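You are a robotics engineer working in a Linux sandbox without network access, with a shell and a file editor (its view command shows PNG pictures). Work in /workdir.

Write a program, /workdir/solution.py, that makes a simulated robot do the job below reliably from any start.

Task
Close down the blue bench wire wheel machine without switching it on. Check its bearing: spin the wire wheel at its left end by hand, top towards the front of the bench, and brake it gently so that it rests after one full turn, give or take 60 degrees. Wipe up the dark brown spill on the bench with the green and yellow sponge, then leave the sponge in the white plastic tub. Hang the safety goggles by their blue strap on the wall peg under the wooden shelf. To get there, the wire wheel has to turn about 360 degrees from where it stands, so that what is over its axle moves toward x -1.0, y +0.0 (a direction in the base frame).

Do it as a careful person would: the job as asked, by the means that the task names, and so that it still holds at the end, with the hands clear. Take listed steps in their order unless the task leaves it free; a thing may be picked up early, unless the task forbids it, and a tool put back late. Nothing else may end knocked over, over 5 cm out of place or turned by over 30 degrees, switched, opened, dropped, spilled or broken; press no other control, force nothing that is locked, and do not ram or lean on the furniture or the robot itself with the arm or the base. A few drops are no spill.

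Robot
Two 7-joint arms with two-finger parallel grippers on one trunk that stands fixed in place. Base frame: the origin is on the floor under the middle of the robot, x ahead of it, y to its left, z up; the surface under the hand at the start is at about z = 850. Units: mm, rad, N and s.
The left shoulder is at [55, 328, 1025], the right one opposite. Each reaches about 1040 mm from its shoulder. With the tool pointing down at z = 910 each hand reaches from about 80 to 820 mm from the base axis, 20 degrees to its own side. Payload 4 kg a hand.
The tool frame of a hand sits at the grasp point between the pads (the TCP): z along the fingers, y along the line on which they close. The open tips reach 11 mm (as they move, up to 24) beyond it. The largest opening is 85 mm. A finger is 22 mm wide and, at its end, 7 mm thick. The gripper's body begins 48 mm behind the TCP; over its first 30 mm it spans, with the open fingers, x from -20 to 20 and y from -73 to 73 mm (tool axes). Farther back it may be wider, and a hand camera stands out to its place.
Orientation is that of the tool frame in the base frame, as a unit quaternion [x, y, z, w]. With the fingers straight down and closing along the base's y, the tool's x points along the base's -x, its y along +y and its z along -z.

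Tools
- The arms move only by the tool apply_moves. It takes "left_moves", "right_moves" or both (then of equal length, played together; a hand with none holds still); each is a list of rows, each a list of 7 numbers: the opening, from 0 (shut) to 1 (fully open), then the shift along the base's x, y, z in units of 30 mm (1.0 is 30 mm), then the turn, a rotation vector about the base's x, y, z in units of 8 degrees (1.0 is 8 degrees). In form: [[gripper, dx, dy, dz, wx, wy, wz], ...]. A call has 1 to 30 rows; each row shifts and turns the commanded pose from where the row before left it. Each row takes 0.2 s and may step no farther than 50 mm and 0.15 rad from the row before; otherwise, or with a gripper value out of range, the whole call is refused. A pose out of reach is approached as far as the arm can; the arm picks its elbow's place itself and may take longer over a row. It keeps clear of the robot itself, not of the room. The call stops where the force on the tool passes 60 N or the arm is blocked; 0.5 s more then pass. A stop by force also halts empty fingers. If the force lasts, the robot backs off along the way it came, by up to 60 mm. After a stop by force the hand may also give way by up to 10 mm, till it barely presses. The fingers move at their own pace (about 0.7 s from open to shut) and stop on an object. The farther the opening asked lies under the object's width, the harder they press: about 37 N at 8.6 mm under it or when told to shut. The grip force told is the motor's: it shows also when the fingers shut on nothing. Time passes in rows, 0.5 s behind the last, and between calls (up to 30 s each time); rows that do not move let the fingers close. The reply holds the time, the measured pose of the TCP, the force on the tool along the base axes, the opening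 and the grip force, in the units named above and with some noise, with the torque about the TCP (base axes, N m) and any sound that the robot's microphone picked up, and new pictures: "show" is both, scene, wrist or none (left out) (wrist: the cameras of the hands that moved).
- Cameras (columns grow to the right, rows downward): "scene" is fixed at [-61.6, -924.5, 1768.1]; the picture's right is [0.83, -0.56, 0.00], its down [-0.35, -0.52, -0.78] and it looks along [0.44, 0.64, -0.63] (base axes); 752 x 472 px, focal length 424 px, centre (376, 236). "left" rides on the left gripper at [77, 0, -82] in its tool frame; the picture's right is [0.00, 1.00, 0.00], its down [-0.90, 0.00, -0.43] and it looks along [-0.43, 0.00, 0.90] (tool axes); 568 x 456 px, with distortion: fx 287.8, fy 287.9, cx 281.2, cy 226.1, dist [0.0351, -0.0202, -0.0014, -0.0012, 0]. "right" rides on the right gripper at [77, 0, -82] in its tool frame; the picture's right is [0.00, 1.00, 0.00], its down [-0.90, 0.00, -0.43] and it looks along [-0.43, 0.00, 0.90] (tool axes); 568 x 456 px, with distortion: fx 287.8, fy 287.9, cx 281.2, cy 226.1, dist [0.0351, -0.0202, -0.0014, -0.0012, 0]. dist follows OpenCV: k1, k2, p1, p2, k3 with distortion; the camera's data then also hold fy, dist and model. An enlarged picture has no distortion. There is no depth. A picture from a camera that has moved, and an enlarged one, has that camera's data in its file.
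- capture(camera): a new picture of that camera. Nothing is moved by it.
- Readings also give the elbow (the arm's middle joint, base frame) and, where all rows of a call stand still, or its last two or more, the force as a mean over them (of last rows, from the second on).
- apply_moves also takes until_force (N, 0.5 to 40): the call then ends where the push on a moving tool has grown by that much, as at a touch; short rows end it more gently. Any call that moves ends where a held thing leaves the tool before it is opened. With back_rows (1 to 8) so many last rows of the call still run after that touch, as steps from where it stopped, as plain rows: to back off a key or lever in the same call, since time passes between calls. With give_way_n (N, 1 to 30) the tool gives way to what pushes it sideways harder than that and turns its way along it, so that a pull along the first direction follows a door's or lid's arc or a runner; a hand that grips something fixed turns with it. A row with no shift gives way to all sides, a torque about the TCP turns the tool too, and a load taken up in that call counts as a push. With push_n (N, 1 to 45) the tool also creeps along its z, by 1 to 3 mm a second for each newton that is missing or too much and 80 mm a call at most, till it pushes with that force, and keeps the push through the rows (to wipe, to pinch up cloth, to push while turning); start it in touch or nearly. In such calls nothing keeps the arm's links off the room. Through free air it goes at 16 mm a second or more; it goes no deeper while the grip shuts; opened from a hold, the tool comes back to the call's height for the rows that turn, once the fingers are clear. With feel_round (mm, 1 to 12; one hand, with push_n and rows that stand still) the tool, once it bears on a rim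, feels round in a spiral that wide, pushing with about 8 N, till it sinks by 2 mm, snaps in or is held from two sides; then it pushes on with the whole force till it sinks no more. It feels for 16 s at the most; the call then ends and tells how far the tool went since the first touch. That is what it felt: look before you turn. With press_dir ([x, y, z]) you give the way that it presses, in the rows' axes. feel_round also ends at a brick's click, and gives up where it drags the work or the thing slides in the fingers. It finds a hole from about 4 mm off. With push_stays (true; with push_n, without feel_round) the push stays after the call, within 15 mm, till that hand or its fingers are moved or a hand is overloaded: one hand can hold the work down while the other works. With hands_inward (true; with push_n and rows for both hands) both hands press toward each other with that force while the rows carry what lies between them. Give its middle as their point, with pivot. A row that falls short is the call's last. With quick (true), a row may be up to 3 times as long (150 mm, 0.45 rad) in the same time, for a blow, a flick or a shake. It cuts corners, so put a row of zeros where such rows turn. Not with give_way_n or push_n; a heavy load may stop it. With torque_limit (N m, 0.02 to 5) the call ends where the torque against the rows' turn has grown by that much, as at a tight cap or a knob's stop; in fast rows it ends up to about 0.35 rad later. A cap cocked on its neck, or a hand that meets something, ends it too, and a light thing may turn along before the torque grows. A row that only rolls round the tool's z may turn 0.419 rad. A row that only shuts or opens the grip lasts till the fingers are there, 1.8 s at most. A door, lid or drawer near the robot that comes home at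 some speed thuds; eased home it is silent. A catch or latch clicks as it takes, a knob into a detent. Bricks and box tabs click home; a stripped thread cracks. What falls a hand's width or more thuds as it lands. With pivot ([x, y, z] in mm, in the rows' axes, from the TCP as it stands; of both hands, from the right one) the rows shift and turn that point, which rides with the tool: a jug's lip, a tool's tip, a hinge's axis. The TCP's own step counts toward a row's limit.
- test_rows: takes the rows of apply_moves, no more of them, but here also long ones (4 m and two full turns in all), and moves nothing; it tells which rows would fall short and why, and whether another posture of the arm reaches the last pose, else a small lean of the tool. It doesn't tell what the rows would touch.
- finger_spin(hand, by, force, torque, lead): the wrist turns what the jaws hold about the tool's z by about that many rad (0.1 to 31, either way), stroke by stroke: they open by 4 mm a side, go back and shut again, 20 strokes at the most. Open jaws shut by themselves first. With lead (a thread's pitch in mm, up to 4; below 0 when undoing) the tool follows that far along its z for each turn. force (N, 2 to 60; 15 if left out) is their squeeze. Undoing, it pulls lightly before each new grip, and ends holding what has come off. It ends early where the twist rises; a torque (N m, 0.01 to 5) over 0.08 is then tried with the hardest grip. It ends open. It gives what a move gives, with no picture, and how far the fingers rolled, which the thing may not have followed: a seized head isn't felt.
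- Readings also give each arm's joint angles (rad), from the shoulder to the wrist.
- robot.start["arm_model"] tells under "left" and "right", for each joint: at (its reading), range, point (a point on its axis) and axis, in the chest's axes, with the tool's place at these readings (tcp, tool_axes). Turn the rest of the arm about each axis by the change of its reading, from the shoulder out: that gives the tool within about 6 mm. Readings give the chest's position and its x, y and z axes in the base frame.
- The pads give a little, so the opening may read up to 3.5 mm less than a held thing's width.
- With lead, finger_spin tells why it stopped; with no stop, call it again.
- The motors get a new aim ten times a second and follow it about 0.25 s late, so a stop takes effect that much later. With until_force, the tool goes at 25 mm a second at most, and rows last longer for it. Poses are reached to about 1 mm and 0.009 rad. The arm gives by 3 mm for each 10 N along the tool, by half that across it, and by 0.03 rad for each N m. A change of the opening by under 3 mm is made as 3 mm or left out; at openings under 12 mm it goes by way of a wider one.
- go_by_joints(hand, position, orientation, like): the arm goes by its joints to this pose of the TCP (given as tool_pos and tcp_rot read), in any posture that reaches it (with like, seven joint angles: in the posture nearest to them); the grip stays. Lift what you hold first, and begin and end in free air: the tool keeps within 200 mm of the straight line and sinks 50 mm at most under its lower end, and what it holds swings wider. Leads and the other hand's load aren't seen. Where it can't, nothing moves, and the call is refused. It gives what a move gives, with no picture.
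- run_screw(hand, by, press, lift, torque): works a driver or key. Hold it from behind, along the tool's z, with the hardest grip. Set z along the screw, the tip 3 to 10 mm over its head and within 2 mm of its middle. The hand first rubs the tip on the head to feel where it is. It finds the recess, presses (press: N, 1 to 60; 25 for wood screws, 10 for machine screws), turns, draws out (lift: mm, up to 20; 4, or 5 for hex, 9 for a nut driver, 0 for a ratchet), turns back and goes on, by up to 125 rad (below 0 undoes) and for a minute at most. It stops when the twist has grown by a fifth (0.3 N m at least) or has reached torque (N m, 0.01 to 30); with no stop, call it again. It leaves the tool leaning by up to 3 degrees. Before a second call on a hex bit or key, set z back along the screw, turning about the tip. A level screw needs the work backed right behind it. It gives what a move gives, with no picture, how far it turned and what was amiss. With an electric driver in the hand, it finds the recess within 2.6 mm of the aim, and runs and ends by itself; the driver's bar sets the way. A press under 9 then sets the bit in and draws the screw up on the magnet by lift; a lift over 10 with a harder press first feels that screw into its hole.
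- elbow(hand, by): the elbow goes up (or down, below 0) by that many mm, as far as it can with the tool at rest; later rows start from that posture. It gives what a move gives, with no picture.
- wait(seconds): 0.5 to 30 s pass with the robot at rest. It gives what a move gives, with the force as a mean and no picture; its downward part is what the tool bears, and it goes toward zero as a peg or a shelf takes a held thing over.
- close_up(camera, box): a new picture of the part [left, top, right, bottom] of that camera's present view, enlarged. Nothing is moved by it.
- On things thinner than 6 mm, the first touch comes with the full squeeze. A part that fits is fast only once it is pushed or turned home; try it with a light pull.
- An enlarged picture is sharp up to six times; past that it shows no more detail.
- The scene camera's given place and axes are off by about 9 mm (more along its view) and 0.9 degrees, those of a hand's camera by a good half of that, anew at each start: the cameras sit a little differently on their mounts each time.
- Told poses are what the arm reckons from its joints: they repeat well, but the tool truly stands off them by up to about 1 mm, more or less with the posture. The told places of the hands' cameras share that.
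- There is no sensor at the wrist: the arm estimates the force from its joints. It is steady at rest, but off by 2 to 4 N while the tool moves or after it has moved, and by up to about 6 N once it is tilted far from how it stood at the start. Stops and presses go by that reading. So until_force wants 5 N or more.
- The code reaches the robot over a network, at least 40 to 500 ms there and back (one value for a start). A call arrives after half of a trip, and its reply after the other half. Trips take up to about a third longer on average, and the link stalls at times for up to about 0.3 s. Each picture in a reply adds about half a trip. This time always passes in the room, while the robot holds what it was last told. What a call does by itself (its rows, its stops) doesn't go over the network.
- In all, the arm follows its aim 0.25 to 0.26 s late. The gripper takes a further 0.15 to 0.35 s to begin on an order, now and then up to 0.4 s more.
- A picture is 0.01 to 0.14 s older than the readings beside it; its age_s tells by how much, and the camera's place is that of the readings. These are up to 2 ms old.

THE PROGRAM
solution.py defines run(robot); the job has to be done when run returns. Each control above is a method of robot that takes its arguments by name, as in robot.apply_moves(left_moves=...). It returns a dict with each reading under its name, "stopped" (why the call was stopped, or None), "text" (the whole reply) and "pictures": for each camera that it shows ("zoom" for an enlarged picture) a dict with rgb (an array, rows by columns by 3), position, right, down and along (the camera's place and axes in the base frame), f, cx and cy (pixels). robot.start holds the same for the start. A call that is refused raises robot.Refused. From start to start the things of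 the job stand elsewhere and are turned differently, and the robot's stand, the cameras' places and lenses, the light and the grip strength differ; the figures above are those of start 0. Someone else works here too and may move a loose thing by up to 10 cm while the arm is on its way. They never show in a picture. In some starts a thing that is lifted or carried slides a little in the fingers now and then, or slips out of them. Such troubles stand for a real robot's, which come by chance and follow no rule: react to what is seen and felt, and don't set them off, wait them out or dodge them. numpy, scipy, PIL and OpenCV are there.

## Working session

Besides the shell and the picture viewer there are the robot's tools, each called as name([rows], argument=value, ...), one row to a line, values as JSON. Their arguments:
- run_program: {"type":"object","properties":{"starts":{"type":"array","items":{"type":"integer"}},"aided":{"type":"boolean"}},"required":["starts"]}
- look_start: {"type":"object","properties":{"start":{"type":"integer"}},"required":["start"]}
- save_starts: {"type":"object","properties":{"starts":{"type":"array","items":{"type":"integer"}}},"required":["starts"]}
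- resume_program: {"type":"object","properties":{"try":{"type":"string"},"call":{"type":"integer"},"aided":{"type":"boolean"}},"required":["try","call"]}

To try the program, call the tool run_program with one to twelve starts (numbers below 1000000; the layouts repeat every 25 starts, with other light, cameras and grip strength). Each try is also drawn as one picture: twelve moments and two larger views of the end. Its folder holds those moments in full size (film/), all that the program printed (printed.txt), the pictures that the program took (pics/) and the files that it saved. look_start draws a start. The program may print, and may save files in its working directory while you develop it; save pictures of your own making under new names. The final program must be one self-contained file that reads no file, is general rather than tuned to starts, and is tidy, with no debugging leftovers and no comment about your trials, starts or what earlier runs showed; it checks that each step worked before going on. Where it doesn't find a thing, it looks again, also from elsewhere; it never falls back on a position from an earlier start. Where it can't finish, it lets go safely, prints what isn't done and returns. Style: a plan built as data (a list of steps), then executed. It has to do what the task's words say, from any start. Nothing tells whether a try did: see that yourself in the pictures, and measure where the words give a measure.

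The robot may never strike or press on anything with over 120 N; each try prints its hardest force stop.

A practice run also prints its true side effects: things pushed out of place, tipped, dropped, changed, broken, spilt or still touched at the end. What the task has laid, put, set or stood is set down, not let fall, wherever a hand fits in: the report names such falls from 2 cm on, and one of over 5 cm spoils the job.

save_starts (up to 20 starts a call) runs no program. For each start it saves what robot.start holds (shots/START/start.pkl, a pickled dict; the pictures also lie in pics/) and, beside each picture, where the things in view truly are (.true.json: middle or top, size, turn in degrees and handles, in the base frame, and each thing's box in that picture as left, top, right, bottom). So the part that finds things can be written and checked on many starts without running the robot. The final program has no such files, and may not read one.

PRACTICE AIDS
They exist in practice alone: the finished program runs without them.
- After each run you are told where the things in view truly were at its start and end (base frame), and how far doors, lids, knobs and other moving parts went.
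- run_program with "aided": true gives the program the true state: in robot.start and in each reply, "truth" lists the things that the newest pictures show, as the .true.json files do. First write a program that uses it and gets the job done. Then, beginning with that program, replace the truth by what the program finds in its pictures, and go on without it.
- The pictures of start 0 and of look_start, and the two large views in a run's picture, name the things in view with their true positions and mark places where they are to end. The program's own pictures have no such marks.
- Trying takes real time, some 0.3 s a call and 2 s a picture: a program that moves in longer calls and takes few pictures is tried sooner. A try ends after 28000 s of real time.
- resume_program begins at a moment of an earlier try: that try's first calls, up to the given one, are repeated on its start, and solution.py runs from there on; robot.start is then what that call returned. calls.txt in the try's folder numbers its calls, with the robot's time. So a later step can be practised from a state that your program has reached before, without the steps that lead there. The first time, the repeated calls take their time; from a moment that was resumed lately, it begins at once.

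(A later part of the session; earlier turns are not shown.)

run_program(starts=[101,103,110,112,117,121], aided=true)

```text
start 101: the program ran to its end; ended at 531 s after 232 calls; force stops 0; side effects: none; picture: runs/013_start101/film.png
truly, at the start (base frame, mm): wire wheel middle [700.0, -98.0, 980.0], turned to 0.0 degrees (shut 0.0, open 360.0); sponge middle [277.0, 80.0, 866.0]; plastic tub middle [360.0, 334.0, 873.0], turned -92.0 degrees; safety goggles middle [528.0, -339.0, 887.0], turned 58.0 degrees; tape measure middle [495.0, 250.0, 883.0], turned -70.0 degrees; hammer middle [495.0, 530.0, 866.0], turned -86.0 degrees; pliers middle [607.0, 348.0, 858.0], turned -85.0 degrees; wire wheel switch middle [617.0, -188.0, 885.0], turned to -0.0 degrees (shut 0.0, open 35.0); wing nut middle [649.0, 152.0, 874.0], turned -157.0 degrees; nut middle [630.0, 128.0, 868.0], turned -121.0 degrees; steel bar middle [490.0, 30.0, 856.0], turned -90.0 degrees; cross screwdriver middle [595.0, 590.0, 865.0], turned -82.0 degrees; washer middle [637.0, 98.0, 865.0], turned 128.0 degrees; steel bar middle [540.0, 30.0, 856.0], turned -87.0 degrees; nut middle [681.0, 152.0, 868.0], turned -84.0 degrees; bolt middle [663.0, 122.0, 873.0], turned 90.0 degrees
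truly, at the end (base frame, mm): wire wheel middle [700.0, -98.0, 980.0], turned to 360.5 degrees (shut 0.0, open 360.0); sponge middle [363.0, 336.0, 870.0]; plastic tub middle [361.0, 334.0, 873.0], turned -93.0 degrees; safety goggles middle [528.0, -339.0, 887.0], turned 58.0 degrees; hammer middle [495.0, 530.0, 866.0], turned -86.0 degrees
truly, parts that move: wire wheel turns from 0 (shut) to 360 (open) degrees: 0 at the start, -1.8 to 360.5 on the way, 360.5 at the end; wire wheel switch turns from 0 (shut) to 35 (open) degrees: -0 at the start, -0 to -0 on the way, -0 at the end
Could not yet hang the goggles on the peg: the peg is nowhere to be seen.
Could not yet hang the goggles on the peg: the peg is nowhere to be seen.
Could not yet hang the goggles on the peg: the peg is nowhere to be seen.
Could not yet hang the goggles on the peg: the peg is nowhere to be seen.
Could not yet hang the goggles on the peg: the peg is nowhere to be seen.
Not done: hang the goggles on the peg.

start 103: the program ran to its end; ended at 382 s after 180 calls; force stops 0; side effects: none; picture: runs/013_start103/film.png
truly, at the start (base frame, mm): wire wheel middle [700.0, -148.0, 980.0], turned to 0.0 degrees (shut 0.0, open 360.0); sponge middle [388.0, -2.0, 866.0]; plastic tub middle [266.0, 411.0, 873.0], turned -99.0 degrees; safety goggles middle [587.0, -465.0, 887.0], turned -154.0 degrees; tape measure middle [530.0, 254.0, 883.0], turned -70.0 degrees; hammer middle [530.0, 534.0, 866.0], turned -86.0 degrees; wire wheel switch middle [617.0, -238.0, 885.0], turned to -0.0 degrees (shut 0.0, open 35.0); pliers middle [642.0, 352.0, 858.0], turned -85.0 degrees; steel bar middle [490.0, -20.0, 856.0], turned -90.0 degrees; nut middle [665.0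, 132.0, 868.0], turned -121.0 degrees; wing nut middle [684.0, 156.0, 874.0], turned -157.0 degrees; steel bar middle [540.0, -20.0, 856.0], turned -87.0 degrees
truly, at the end (base frame, mm): wire wheel middle [700.0, -148.0, 980.0], turned to 360.0 degrees (shut 0.0, open 360.0); sponge middle [388.0, -2.0, 866.0]; plastic tub middle [266.0, 411.0, 873.0], turned -99.0 degrees; safety goggles middle [842.0, -101.0, 1226.0], turned -92.0 degrees; hammer middle [530.0, 534.0, 866.0], turned -86.0 degrees
truly, parts that move: wire wheel turns from 0 (shut) to 360 (open) degrees: 0 at the start, -0.5 to 360 on the way, 360 at the end; wire wheel switch turns from 0 (shut) to 35 (open) degrees: -0 at the start, -0 to -0 on the way, -0 at the end
Could not yet leave the sponge in the tub: the tub is out of reach.
Could not yet leave the sponge in the tub: the tub is out of reach.
Could not yet leave the sponge in the tub: the tub is out of reach.
Could not yet leave the sponge in the tub: the tub is out of reach.
Could not yet leave the sponge in the tub: the tub is out of reach.
Not done: leave the sponge in the tub.

start 110: the program ran to its end; ended at 732 s after 385 calls; force stops 0; side effects: none; picture: runs/013_start110/film.png
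truly, at the start (base frame, mm): wire wheel middle [750.0, -298.0, 980.0], turned to 0.0 degrees (shut 0.0, open 360.0); sponge middle [342.0, -71.0, 866.0]; plastic tub middle [415.0, 305.0, 873.0], turned -65.0 degrees; safety goggles middle [368.0, -545.0, 887.0], turned 160.0 degrees; steel bar middle [540.0, -170.0, 856.0], turned -90.0 degrees; hammer middle [580.0, 289.0, 866.0], turned -86.0 degrees; sanding block middle [580.0, 509.0, 865.0], turned -10.0 degrees; wire wheel switch middle [667.0, -388.0, 885.0], turned to -0.0 degrees (shut 0.0, open 35.0); steel bar middle [590.0, -170.0, 856.0], turned -87.0 degrees; cross screwdriver middle [680.0, 349.0, 865.0], turned -82.0 degrees
truly, at the end (base frame, mm): wire wheel middle [750.0, -298.0, 980.0], turned to 360.4 degrees (shut 0.0, open 360.0); sponge middle [348.0, -71.0, 866.0]; plastic tub middle [415.0, 305.0, 873.0], turned -65.0 degrees; safety goggles middle [887.0, -250.0, 1225.0], turned -90.0 degrees
truly, parts that move: wire wheel turns from 0 (shut) to 360 (open) degrees: 0 at the start, -2 to 360.4 on the way, 360.4 at the end; wire wheel switch turns from 0 (shut) to 35 (open) degrees: -0 at the start, -0 to -0 on the way, -0 at the end
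Could not yet leave the sponge in the tub: the tub is not where it was seen.
Could not yet leave the sponge in the tub: the tub is not where it was seen.
Could not yet leave the sponge in the tub: the tub is not where it was seen.
Could not yet leave the sponge in the tub: the tub is not where it was seen.
Could not yet leave the sponge in the tub: the tub is not where it was seen.
Not done: leave the sponge in the tub.

start 112: the program ran to its end; ended at 334 s after 156 calls; force stops 0; side effects: none; picture: runs/013_start112/film.png
truly, at the start (base frame, mm): wire wheel middle [850.0, -98.0, 980.0], turned to 0.0 degrees (shut 0.0, open 360.0); sponge middle [518.0, 160.0, 866.0]; plastic tub middle [435.0, 367.0, 873.0], turned -52.0 degrees; safety goggles middle [480.0, -388.0, 887.0], turned 173.0 degrees; tape measure middle [628.0, 250.0, 883.0], turned -70.0 degrees; hammer middle [628.0, 530.0, 866.0], turned -86.0 degrees
truly, at the end (base frame, mm): wire wheel middle [850.0, -98.0, 980.0], turned to 356.2 degrees (shut 0.0, open 360.0); sponge middle [434.0, 367.0, 870.0]; plastic tub middle [435.0, 367.0, 873.0], turned -51.0 degrees; safety goggles middle [996.0, -52.0, 1225.0], turned -80.0 degrees
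truly, parts that move: wire wheel turns from 0 (shut) to 360 (open) degrees: 0 at the start, -1.1 to 356.2 on the way, 356.2 at the end; wire wheel switch turns from 0 (shut) to 35 (open) degrees: -0 at the start, -0 to -0 on the way, -0 at the end
Could not yet hang the goggles on the peg: the strap is not seen in the fingers.
All is done.

start 117: the program ran to its end; ended at 339 s after 179 calls; force stops 0; side effects: none; picture: runs/013_start117/film.png
truly, at the start (base frame, mm): wire wheel middle [650.0, -198.0, 980.0], turned to 0.0 degrees (shut 0.0, open 360.0); sponge middle [307.0, -41.0, 866.0]; plastic tub middle [223.0, 206.0, 873.0], turned 49.0 degrees; safety goggles middle [543.0, -498.0, 887.0], turned -104.0 degrees; hammer middle [453.0, 430.0, 866.0], turned -86.0 degrees; wire wheel switch middle [567.0, -288.0, 885.0], turned to -0.0 degrees (shut 0.0, open 35.0); tape measure middle [453.0, 150.0, 883.0], turned -70.0 degrees; pliers middle [565.0, 248.0, 858.0], turned -85.0 degrees; cross screwdriver middle [553.0, 490.0, 865.0], turned -82.0 degrees; steel bar middle [440.0, -70.0, 856.0], turned -90.0 degrees; flat screwdriver middle [613.0, 490.0, 865.0], turned -93.0 degrees; steel bar middle [490.0, -70.0, 856.0], turned -87.0 degrees; sanding block middle [453.0, 650.0, 865.0], turned -10.0 degrees; wire brush middle [683.0, 500.0, 870.0], turned -88.0 degrees; wing nut middle [607.0, 52.0, 874.0], turned -157.0 degrees
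truly, at the end (base frame, mm): wire wheel middle [650.0, -198.0, 980.0], turned to 349.1 degrees (shut 0.0, open 360.0); sponge middle [224.0, 207.0, 870.0]; plastic tub middle [223.0, 206.0, 873.0], turned 49.0 degrees; safety goggles middle [765.0, -156.0, 1225.0], turned -112.0 degrees; hammer middle [453.0, 430.0, 866.0], turned -86.0 degrees; cross screwdriver middle [553.0, 490.0, 865.0], turned -82.0 degrees
truly, parts that move: wire wheel turns from 0 (shut) to 360 (open) degrees: 0 at the start, -0.1 to 349.4 on the way, 349.1 at the end; wire wheel switch turns from 0 (shut) to 35 (open) degrees: -0 at the start, -0 to -0 on the way, -0 at the end
All is done.

start 121: the program ran to its end; ended at 306 s after 157 calls; force stops 0; side effects: none; picture: runs/013_start121/film.png
truly, at the start (base frame, mm): wire wheel middle [850.0, -198.0, 980.0], turned to 0.0 degrees (shut 0.0, open 360.0); sponge middle [438.0, -69.0, 866.0]; plastic tub middle [419.0, 257.0, 873.0], turned 123.0 degrees; safety goggles middle [681.0, -414.0, 887.0], turned -6.0 degrees; hammer middle [680.0, 471.0, 866.0], turned -86.0 degrees; tape measure middle [680.0, 191.0, 883.0], turned -70.0 degrees
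truly, at the end (base frame, mm): wire wheel middle [850.0, -198.0, 980.0], turned to 357.7 degrees (shut 0.0, open 360.0); sponge middle [417.0, 256.0, 870.0]; plastic tub middle [418.0, 256.0, 873.0], turned 123.0 degrees; safety goggles middle [976.0, -150.0, 1226.0], turned -77.0 degrees
truly, parts that move: wire wheel turns from 0 (shut) to 360 (open) degrees: 0 at the start, -2.1 to 358 on the way, 357.7 at the end; wire wheel switch turns from 0 (shut) to 35 (open) degrees: -0 at the start, -0 to -0 on the way, -0 at the end
All is done.
```

```bash
cd /workdir && ls && wc -l src/*.py && cat mk.sh && cat dbg.py && cat src/a_base.py
```

```text
cal0.py
dbg.py
dev.py
e1.py
e2.py
e3.py
e4.py
e5.py
e6.py
kin.py
lg.sh
lib0.py
mk.sh
mm.py
mont.py
off.py
off2.py
pics
runs
shots
sm.py
solution.py
src
start0
t1.py
t10.py
t11.py
t2.py
t3.py
t4.py
t5.py
t6.py
t7.py
t8.py
t9.py
tab.py
v
vis0.py
  278 src/a_base.py
  228 src/b_hand.py
  331 src/c_find.py
  531 src/d_steps.py
 1368 total
#!/bin/bash
# mk.sh [final]
cd /workdir
if [ "$1" = final ]; then cat src/*.py > solution.py; else cat src/*.py dbg.py > solution.py; fi
python -m pyflakes solution.py 2>/dev/null; python -c "import ast;ast.parse(open('solution.py').read())" && wc -l solution.py


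# ======== DEBUG HARNESS
import time as _time
np.set_printoptions(precision=1, suppress=True, linewidth=200)
_log = open("log.txt", "w")
_T = {}
def _P(*a):
    print(*a, file=_log, flush=True)
class _Spy:
    def __init__(s, r):
        s._r = r; s.start = r.start; s.Refused = r.Refused; s.n = 0; s._t(r.start)
    def _t(s, out):
        t = out.get("truth") or []
        for x in (t["things"] if isinstance(t, dict) else t): _T[x["name"]] = x
    def __getattr__(s, name):
        f = getattr(s._r, name)
        def g(**k):
            try: out = f(**k)
            except s.Refused as e:
                _P("REFUSED", name, e, {a: np.round(b, 1) for a, b in k.items() if a in ("position", "like")}); raise
            s.n += 1; s._t(out)
            if "left_tool_pos" in out:
                h = k.get("hand") or ("left" if "left_moves" in k else "right")
                opt = {a: b for a, b in k.items() if a in ("until_force", "push_n", "quick")}
                _P(f" {s.n} t{out['time_s']:.0f} {name[:2]} {h[0]}", np.array(out[h + "_tool_pos"]), "F", np.array(out[h + "_contact_force"]), "w", out[h + "_gripper_width"], "g", out[h + "_grip_force"], "q", np.array(out[h + "_joint angles"]), opt or "", out["stopped"] or "")
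            else: _P(f" {s.n} {name} {k}")
            return out
        return g
def _fmt(r):
    if isinstance(r, Sighting): return f"{r.pose.p} yaw {np.degrees(heading(r.pose.R[:, 0])):.0f} trust {r.trust:.2f} {r.size}"
    return r
def _wrap(name, show=_fmt):
    f = globals()[name]
    def g(*a, **k):
        r = f(*a, **k); _P("#", name, getattr(a[0], "__name__", ""), show(r)); return r
    globals()[name] = g
for _n in ["best_sighting", "wheel_middle", "turn_of_pattern", "stain_left", "find_peg", "follow_goggles"]: _wrap(_n)
_wrap("find_mount", lambda m: (m[:3], np.degrees(m[3:])))
_gih = look_at_grip
def look_at_grip(hand):
    before = hand.load.in_hand; _gih(hand); a = hand.load.in_hand
    _P("# in hand back", a.apply(STRAP_BACK), "turned", np.degrees(turn_between(before.R, a.R)), "moved", a.apply(STRAP_BACK) - before.apply(STRAP_BACK))
_co = carry_out
def carry_out(job, step):
    _P("== STEP", step.aim); r = _co(job, step); _P("== END", r, "turn", job.wheel_turn, "peg", job.peg); return r
_bo = back_off
def back_off(job, give_up):
    import traceback; _P("!! TROUBLE", [(f.name, f.lineno) for f in traceback.extract_tb(__import__("sys").exc_info()[2])], traceback.format_exc().splitlines()[-1]); _bo(job, give_up)
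_run = run
def run(robot):
    _run(_Spy(robot))
"""Close down the bench wire wheel machine.

The robot spins the wire wheel through one turn and brakes it, wipes up the
spill, leaves the sponge in the tub and hangs the goggles on the wall peg.
All places come from the hand cameras and from touch.  Units are mm, rad, N
and s, in the base frame, unless a name or a comment says otherwise.
"""
from collections import namedtuple
from functools import cached_property

import cv2
import numpy as np
from scipy.ndimage import gaussian_filter, maximum_filter1d
from scipy.optimize import least_squares
from scipy.spatial import cKDTree
from scipy.spatial.transform import Rotation

X, Y, Z = np.eye(3)
BENCH = 850.0               # height of the bench top
CLEAR = 1230.0              # the hands travel at this height, above all on the bench
FULL_OPENING = 85.0
TIP_REACH = 24.0            # shut finger tips, beyond the TCP
TIP_HALF_WIDTH = 11.0
CAMERA_PLACE = np.array([77.0, 0.0, -82.0])


class Trouble(Exception):
    """A step did not work out; it may be tried again."""


class Refusal(Trouble):
    """The robot refused a call, and nothing moved."""


# ---------------------------------------------------------------- geometry

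class Pose(namedtuple("Pose", "p R")):
    """A place and a rotation matrix."""

    def apply(self, points):
        return np.asarray(points, float) @ self.R.T + self.p

    def times(self, other):
        return Pose(self.apply(other.p), self.R @ other.R)

    def inverse(self):
        return Pose(-self.R.T @ self.p, self.R.T)

    def shifted(self, by):
        return Pose(self.p + by, self.R)

    def at_height(self, z):
        return Pose(np.array([self.p[0], self.p[1], z]), self.R)

    def near(self, other, distance, angle):
        return norm(self.p - other.p) < distance and norm(turn_between(self.R, other.R)) < angle


def norm(vector):
    return float(np.linalg.norm(vector))


def unit(vector):
    return np.asarray(vector, float) / norm(vector)


def turn(vector):
    return Rotation.from_rotvec(vector).as_matrix()


def turn_between(start, end):
    return Rotation.from_matrix(end @ start.T).as_rotvec()


def axes(z, x):
    """The rotation with this z axis whose x axis lies nearest to x."""
    z = unit(z)
    x = unit(x - z * (x @ z))
    return np.column_stack([x, np.cross(z, x), z])


def pointing(place, yaw=0.0, pitch=0.0):
    """A tool pose: fingers down, camera toward yaw, then raised toward it by pitch (degrees)."""
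    rotation = turn(Z * np.radians(yaw)) @ turn(-Y * np.radians(pitch)) @ axes(-Z, X)
    return Pose(np.array(place, float), rotation)


def with_camera_at(eye, yaw, pitch, roll=0.0):
    rotation = pointing(eye, yaw, pitch).R @ turn(Z * np.radians(roll))
    return Pose(eye - rotation @ CAMERA_PLACE, rotation)


def lying(x, y, yaw):
    """The pose of a thing that stands on the bench."""
    return Pose(np.array([x, y, BENCH]), turn(Z * yaw))


def heading(vector):
    return float(np.arctan2(vector[1], vector[0]))


def box(xs, ys, zs):
    return np.array([[x, y, z] for x in xs for y in ys for z in zs], float)


def clearance(points, blocks):
    """The least distance from the points to the blocks, each given by its x, y and z ranges."""
    low, high = np.moveaxis(np.asarray(blocks, float), 2, 0)
    outside = np.maximum(low - points[:, None], points[:, None] - high)
    return float((np.linalg.norm(np.maximum(outside, 0), axis=2) + np.minimum(outside.max(2), 0)).min())


# ---------------------------------------------------------------- pictures

def disc(size):
    size = int(size) | 1
    return cv2.getStructuringElement(cv2.MORPH_ELLIPSE, (size, size))


def grown(mask, size):
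    return cv2.dilate(mask.astype(np.uint8), disc(size)) > 0


def opened(mask, size):
    return cv2.morphologyEx(mask.astype(np.uint8), cv2.MORPH_OPEN, disc(size)) > 0


def closed(mask, size):
    return cv2.morphologyEx(mask.astype(np.uint8), cv2.MORPH_CLOSE, disc(size)) > 0


def blobs(mask, least):
    """The pixels (column, row) of each patch of at least so many pixels, largest first."""
    _, labels, stats, _ = cv2.connectedComponentsWithStats(mask.astype(np.uint8))
    areas = stats[1:, cv2.CC_STAT_AREA]
    return [np.argwhere(labels == i + 1)[:, ::-1].astype(float)
            for i in np.argsort(-areas) if areas[i] >= least]


class View:
    """A hand camera's picture; mount corrects the camera's told place and axes."""

    def __init__(self, picture, tool, opening, mount):
        self.picture, self.tool, self.opening = picture, tool, opening
        self.rgb = np.asarray(picture["rgb"])
        told = np.column_stack([picture["right"], picture["down"], picture["along"]])
        self.eye = np.asarray(picture["position"]) + told @ mount[:3]
        self.axes = told @ turn(mount[3:])
        self.focal = np.array([picture["f"], picture.get("fy", picture["f"])], float)
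        self.centre = np.array([picture["cx"], picture["cy"]], float)
        self.lens = np.zeros(5) if picture.get("dist") is None else np.asarray(picture["dist"], float)

    def remounted(self, mount):
        return View(self.picture, self.tool, self.opening, mount)

    def project(self, points):
        """Pixels of the points; those far out of view land far outside the picture."""
        local = (np.asarray(points, float) - self.eye) @ self.axes
        depth = np.maximum(local[..., 2], 5.0)
        x, y = local[..., 0] / depth, local[..., 1] / depth
        k1, k2, p1, p2, k3 = self.lens
        r2 = np.minimum(x * x + y * y, 2.0)
        gain = 1 + r2 * (k1 + r2 * (k2 + r2 * k3))
        bent = np.stack([x * gain + 2 * p1 * x * y + p2 * (r2 + 2 * x * x),
                         y * gain + 2 * p2 * x * y + p1 * (r2 + 2 * y * y)], -1)
        return bent * self.focal + self.centre

    def rays(self, pixels):
        flat = (np.asarray(pixels, float).reshape(-1, 1, 2) - self.centre) / self.focal
        flat = cv2.undistortPoints(flat, np.eye(3), self.lens).reshape(-1, 2)
        return np.column_stack([flat, np.ones(len(flat))]) @ self.axes.T

    def on_plane(self, pixels, level, axis=2):
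        rays = self.rays(pixels)
        return self.eye + rays * ((level - self.eye[axis]) / rays[:, axis])[:, None]

    def sample(self, image, points, outside=0):
        """The image's values at a two-dimensional grid of points."""
        at = self.project(points).astype(np.float32)
        return cv2.remap(image.astype(np.float32), at[..., 0], at[..., 1], cv2.INTER_LINEAR,
                         borderValue=(outside,) * 3)

    def scale(self, point):
        """Millimetres to a pixel at this point."""
        return max((np.asarray(point) - self.eye) @ self.axes[:, 2], 20.0) / self.focal[0]

    @cached_property
    def _hsv(self):
        smooth = cv2.GaussianBlur(self.rgb.astype(np.float32) / 255, (0, 0), 0.7)
        return cv2.split(cv2.cvtColor(smooth, cv2.COLOR_RGB2HSV))

    def colour(self, hue=(0, 360), saturation=(0, 1), value=(0, 1)):
        """Mask of the pixels in these ranges; the hue is in degrees and may start below 0."""
        h, s, v = self._hsv
        return (((h - hue[0]) % 360 <= hue[1] - hue[0]) & (s >= saturation[0])
                & (s <= saturation[1] + 1e-3) & (v >= value[0]) & (v <= value[1] + 1e-3))

    def outline(self, points):
        """Mask of the convex body round the points."""
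        mask = np.zeros(self.rgb.shape[:2], np.uint8)
        hull = cv2.convexHull(np.clip(self.project(points), -5000, 5000).astype(np.int32))
        return cv2.fillConvexPoly(mask, hull, 1) > 0

    @cached_property
    def hidden(self):
        """Mask of the picture's rim and of what the hand's own fingers hide."""
        half = self.opening / 2
        tip = TIP_REACH + 1 - 13 * (self.opening / FULL_OPENING) ** 2
        parts = [box((-22, 22), (-45, 45), (-70, -52))]
        for side in (-1, 1):
            parts.append(np.vstack([box((-13, 13), side * (half + np.array([-1, 9])), (tip - 40, tip)),
                                    box((-13, 13), [side * (half + 18)], [tip - 40])]))
            parts.append(np.vstack([box((-17, 17), side * (half + np.array([0, 18])), [tip - 42]),
                                    box((-19, 19), (side * 8, side * (half + 30)), [-62])]))
        mask = np.any([self.outline(self.tool.apply(part)) for part in parts], 0)
        mask[[0, -1]] = mask[:, [0, -1]] = True
        return grown(mask, 5)


def bench_grid(low, high, pitch, height=BENCH):
    xs, ys = np.meshgrid(np.arange(low[0], high[0], pitch), np.arange(low[1], high[1], pitch),
                         indexing="ij")
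    return np.dstack([xs, ys, np.full(xs.shape, height)])


def bench_matches(first, second, reach):
    """Pixels at which two views show the same bits of the bench's grain."""
    pitch, half = 1.5, 16
    grid = bench_grid((150, -800), (850, 800), pitch)
    grain, seen = [], []
    for view in (first, second):
        light = np.log(view.sample(view.rgb.sum(2), grid) + 30)
        grain.append(cv2.GaussianBlur(light, (0, 0), 1) - cv2.GaussianBlur(light, (0, 0), 6))
        hidden = view.sample(view.hidden, grid, outside=1) > 0
        seen.append(cv2.dilate(hidden.astype(np.uint8), np.ones((2 * half + 9,) * 2)) == 0)
    rim = half + reach
    pairs = []
    for i in range(rim, grid.shape[0] - rim, half):
        for j in range(rim, grid.shape[1] - rim, half):
            if not (seen[0][i, j] and seen[1][i, j]):
                continue
            score = cv2.matchTemplate(grain[1][i - rim:i + rim + 1, j - rim:j + rim + 1],
                                      grain[0][i - half:i + half + 1, j - half:j + half + 1],
                                      cv2.TM_CCOEFF_NORMED)
            u, v = np.unravel_index(score.argmax(), score.shape)
            if score[u, v] < 0.7 or min(u, v) < 1 or max(u, v) >= 2 * reach:
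                continue
            before = np.array([score[u - 1, v], score[u, v - 1]])
            after = np.array([score[u + 1, v], score[u, v + 1]])
            bend = 2 * score[u, v] - before - after
            if bend.min() > 0.02:
                shift = (np.array([u, v]) - reach + (after - before) / (2 * bend)) * pitch
                pairs.append((grid[i, j], grid[i, j] + [*shift, 0]))
    pairs = np.reshape(pairs, (-1, 2, 3))
    return first.project(pairs[:, 0]), second.project(pairs[:, 1])


def find_mount(views):
    """The correction to a camera's mount that makes its views of the bench agree."""
    spread = np.array([4, 4, 4, 0.007, 0.007, 0.007])
    guess = np.zeros(6)
    for reach in (18, 5):
        views = [view.remounted(guess * spread) for view in views]
        matches = [(i, j, *bench_matches(views[i], views[j], reach))
                   for i in range(len(views)) for j in range(i)]
        matches = [match for match in matches if len(match[2]) >= 5]

        def gaps(trial):
            seen = [view.remounted(trial * spread) for view in views]
            return np.concatenate([0.5 * trial] + [
                (seen[i].on_plane(a, BENCH) - seen[j].on_plane(b, BENCH))[:, :2].ravel()
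                for i, j, a, b in matches])

        for softness in (3.0, 0.7):
            guess = least_squares(gaps, guess, loss="cauchy", f_scale=softness).x
    return guess * spread
```

```bash
cd /workdir && cat src/b_hand.py
```

```text
# ---------------------------------------------------------------- arms

EASY_REACH = 680.0          # from the shoulder to the wrist


class Arm:
    """The kinematics of one arm, from the robot's own model of it."""

    def __init__(self, start, name):
        model = start["arm_model"][name]
        chest = Pose(np.array(start["chest position"], float), np.array(start["chest axes"], float).T)
        self.rest = np.array(model["at"])
        self.low, self.high = np.array(model["range"]).T
        self.points = chest.apply(model["point"])
        self.axes = np.array([unit(chest.R @ axis) for axis in model["axis"]])
        tool_axes = Rotation.from_matrix(chest.R @ np.array(model["tool_axes"]).T).as_matrix()
        self.tool = Pose(chest.apply(model["tcp"]), tool_axes)
        self.hand_length = norm(self.tool.p - self.points[5])

    def forward(self, joints):
        """The tool's pose, and each joint's point and axis."""
        link = Pose(np.zeros(3), np.eye(3))
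        points, directions = [], []
        for rotation, point, axis in zip(turn(self.axes * (joints - self.rest)[:, None]),
                                         self.points, self.axes):
            points.append(link.apply(point))
            directions.append(link.R @ axis)
            link = link.times(Pose(point - rotation @ point, rotation))
        return link.times(self.tool), np.array(points), np.array(directions)

    def solve(self, pose, seed):
        """Joint angles near the seed for this pose, clear of their limits, or None."""
        joints = np.array(seed, float)
        for count in range(45):
            tool, points, directions = self.forward(joints)
            miss = np.concatenate([(pose.p - tool.p) / 300, turn_between(tool.R, pose.R)])
            if count > 25 and norm(miss) < 0.004:
                return joints
            jacobian = np.vstack([np.cross(directions, tool.p - points).T / 300, directions.T])
            inverse = jacobian.T @ np.linalg.inv(jacobian @ jacobian.T + 1e-3 * np.eye(6))
            step = inverse @ miss
            if count < 20:
                step += (np.eye(7) - inverse @ jacobian)[:, 2] * (seed[2] - joints[2]) * 0.8
            step /= max(1.0, np.abs(step).max() / 0.4)
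            joints = np.clip(joints + step, self.low + 0.15, self.high - 0.15)
        return None

    def carried_to(self, place, joints):
        """The joint angles, changed at shoulder and elbow alone so that the TCP nears the place."""
        joints, used = np.array(joints, float), [0, 1, 3]
        for _ in range(8):
            tool, points, directions = self.forward(joints)
            jacobian = np.cross(directions, tool.p - points)[used] / 300
            joints[used] += np.linalg.solve(jacobian @ jacobian.T + 0.3 * np.eye(3),
                                            jacobian @ (place - tool.p) / 300)
            joints = np.clip(joints, self.low + 0.15, self.high - 0.15)
        return joints

    def posture(self, pose, like):
        """Joint angles for this pose with the elbow up, or None.

        Of the wrist's two ways, the one is taken that is less twisted and nearer to like.
        """
        wrist = pose.p - pose.R[:, 2] * self.hand_length
        swivel = heading(wrist - self.points[0]) * self.axes[0][2]
        for bend in (1.0, -1.0):
            seed = np.array([swivel, 0.5, 0.0, 1.5, 0.0, bend, 0.0])
            tool, _, directions = self.forward(seed)
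            seed[6] = turn_between(tool.R, pose.R) @ directions[6]
            joints = self.solve(pose, seed)
            if joints is None or abs(joints[2]) > 0.6:
                continue
            flipped = joints * [1, 1, 0, 1, 1, -1, 1] - np.pi * np.sign(joints + 1e-9) * [0, 0, 0, 0, 1, 0, 1]
            ways = [way for way in (joints, self.solve(pose, flipped)) if way is not None]
            return min(ways, key=lambda way: twist(way) + 0.3 * norm((way - like)[4:]) ** 2)
        return None


def twist(joints):
    return 2 * joints[2] ** 2 + joints[4] ** 2 + 0.3 * joints[6] ** 2


class Hand:
    """One arm with its gripper and its camera."""

    def __init__(self, robot, name, readings):
        self.robot, self.name, self.readings = robot, name, readings
        self.side = 1 if name == "left" else -1
        self.arm = Arm(robot.start, name)
        self.mount = np.zeros(6)
        self.asked = FULL_OPENING
        self.load = None
        self.way_back = []

    def reading(self, what):
        return self.readings[f"{self.name}_{what}"]

    @property
    def pose(self):
        return Pose(np.array(self.reading("tool_pos"), float),
                    Rotation.from_quat(self.reading("tcp_rot")).as_matrix())

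    @property
    def joints(self):
        return np.array(self.reading("joint angles"), float)

    def grips(self):
        return self.reading("grip_force") > 2.5 and self.reading("gripper_width") > 1.5

    def reaches(self, *poses):
        return all(self.arm.posture(pose, self.joints) is not None for pose in poses)

    def posture(self, pose, like=None):
        joints = self.arm.posture(pose, self.joints if like is None else like)
        if joints is None:
            raise Trouble(f"the {self.name} hand cannot reach {np.round(pose.p)}")
        return joints

    def _call(self, tool, may_stop=False, **arguments):
        try:
            reply = getattr(self.robot, tool)(**arguments)
        except self.robot.Refused as refusal:
            raise Refusal(f"{tool} was refused: {refusal}") from None
        self.readings.update(reply)
        if reply["stopped"] and not may_stop:
            raise Trouble(f"the {self.name} hand was stopped: {reply['stopped']}")
        return reply

    def _view(self, picture):
        return View(picture, self.pose, self.reading("gripper_width"), self.mount)

    def first_view(self):
        return self._view(self.robot.start["pictures"][self.name])

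    def look(self):
        return self._view(self.robot.capture(camera=self.name)["pictures"][self.name])

    def look_closer(self, frame):
        return self._view(self.robot.close_up(camera=self.name, box=frame)["pictures"]["zoom"])

    def play(self, shifts, turns=None, **options):
        """Run one row for each shift (and turn).  Tells whether a touch ended the rows."""
        turns = np.zeros((len(shifts), 3)) if turns is None else turns
        rows = [[self.asked / FULL_OPENING, *map(float, np.asarray(shift) / 30),
                 *map(float, np.degrees(rotation) / 8)] for shift, rotation in zip(shifts, turns)]
        for first in range(0, len(rows), 30):
            reply = self._call("apply_moves", may_stop="until_force" in options, **options,
                               **{f"{self.name}_moves": rows[first:first + 30]})
            if reply["stopped"]:
                return True
        return False

    def line(self, pose, step=40.0, **options):
        here = self.pose
        shift, rotation = pose.p - here.p, turn_between(here.R, pose.R)
        count = int(np.ceil(max(norm(shift) / step, norm(rotation) / 0.12, 1)))
        return self.play([shift / count] * count, [rotation / count] * count, **options)

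    def feel(self, pose, force=6.0, step=5.0):
        """Creep toward the pose and keep the way back.  Tells whether the hand met something."""
        self.way_back.append(self.pose)
        return self.line(pose, step, until_force=force)

    def withdraw(self):
        while self.way_back:
            self.line(self.way_back.pop())

    def go(self, pose, like=None):
        """Take the TCP straight to the pose, into the arm's best posture there."""
        goal = self.posture(pose, like)
        start, here = self.joints, self.pose
        change = np.abs(goal - start)
        if change[4:].max() < 0.6 and change.max() < 1.0:
            self.line(pose)
        else:
            legs = int(np.ceil(max(change[[1, 3, 5]].max() / 0.8, change[4] / 1.2,
                                   norm(pose.p - here.p) / 350, 1)))
            for part in np.arange(1, legs) / legs:
                joints = self.arm.carried_to(here.p + part * (pose.p - here.p), start + part * (goal - start))
                self._go_by_joints(self.arm.forward(joints)[0], joints)
            self._go_by_joints(pose, goal)
        if not self.pose.near(pose, 6.0, 0.06):
            raise Trouble(f"the {self.name} hand fell short of {np.round(pose.p)}")

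    def _go_by_joints(self, pose, joints):
        try:
            self._call("go_by_joints", hand=self.name, position=pose.p.tolist(), like=joints.tolist(),
                       orientation=Rotation.from_matrix(pose.R).as_quat().tolist())
        except Refusal:
            self.line(pose)

    def set_opening(self, opening):
        if opening != self.asked:
            self.asked = opening
            self.play([np.zeros(3)])

    def drawn_in(self, pose):
        """The pose, brought level toward the shoulder until the arm reaches it with ease."""
        span = pose.p - pose.R[:, 2] * self.arm.hand_length - self.arm.points[1]
        easy = np.sqrt(max(EASY_REACH ** 2 - span[2] ** 2, 200.0 ** 2))
        return pose.shifted(span * [1, 1, 0] * min(easy / norm(span[:2]) - 1, 0))

    def leaning(self, pose, degrees):
        """The pose, with the wrist tipped toward the shoulder."""
        inward = unit((self.arm.points[1] - pose.p) * [1, 1, 0])
        return Pose(pose.p, turn(np.cross(Z, inward) * np.radians(degrees)) @ pose.R)

    def rise(self, height):
        """Go up, if the hand is lower."""
        if self.pose.p[2] < height - 5:
            self.line(self.drawn_in(self.pose.at_height(height)))

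    def travel(self, pose, height=CLEAR):
        """Go up to the height, across, and down to the pose."""
        goal = self.posture(pose)
        if not self.pose.near(pose, 30.0, 0.5):
            self.rise(height)
            if pose.p[2] < height:
                self.go(self.drawn_in(pose.at_height(height)), like=goal)
        self.go(pose, like=goal)

    def park(self):
        self.withdraw()
        home = pointing([310, 480 * self.side, CLEAR], yaw=30 * self.side)
        if not self.pose.near(home, 10.0, 0.1):
            self.travel(home)
```

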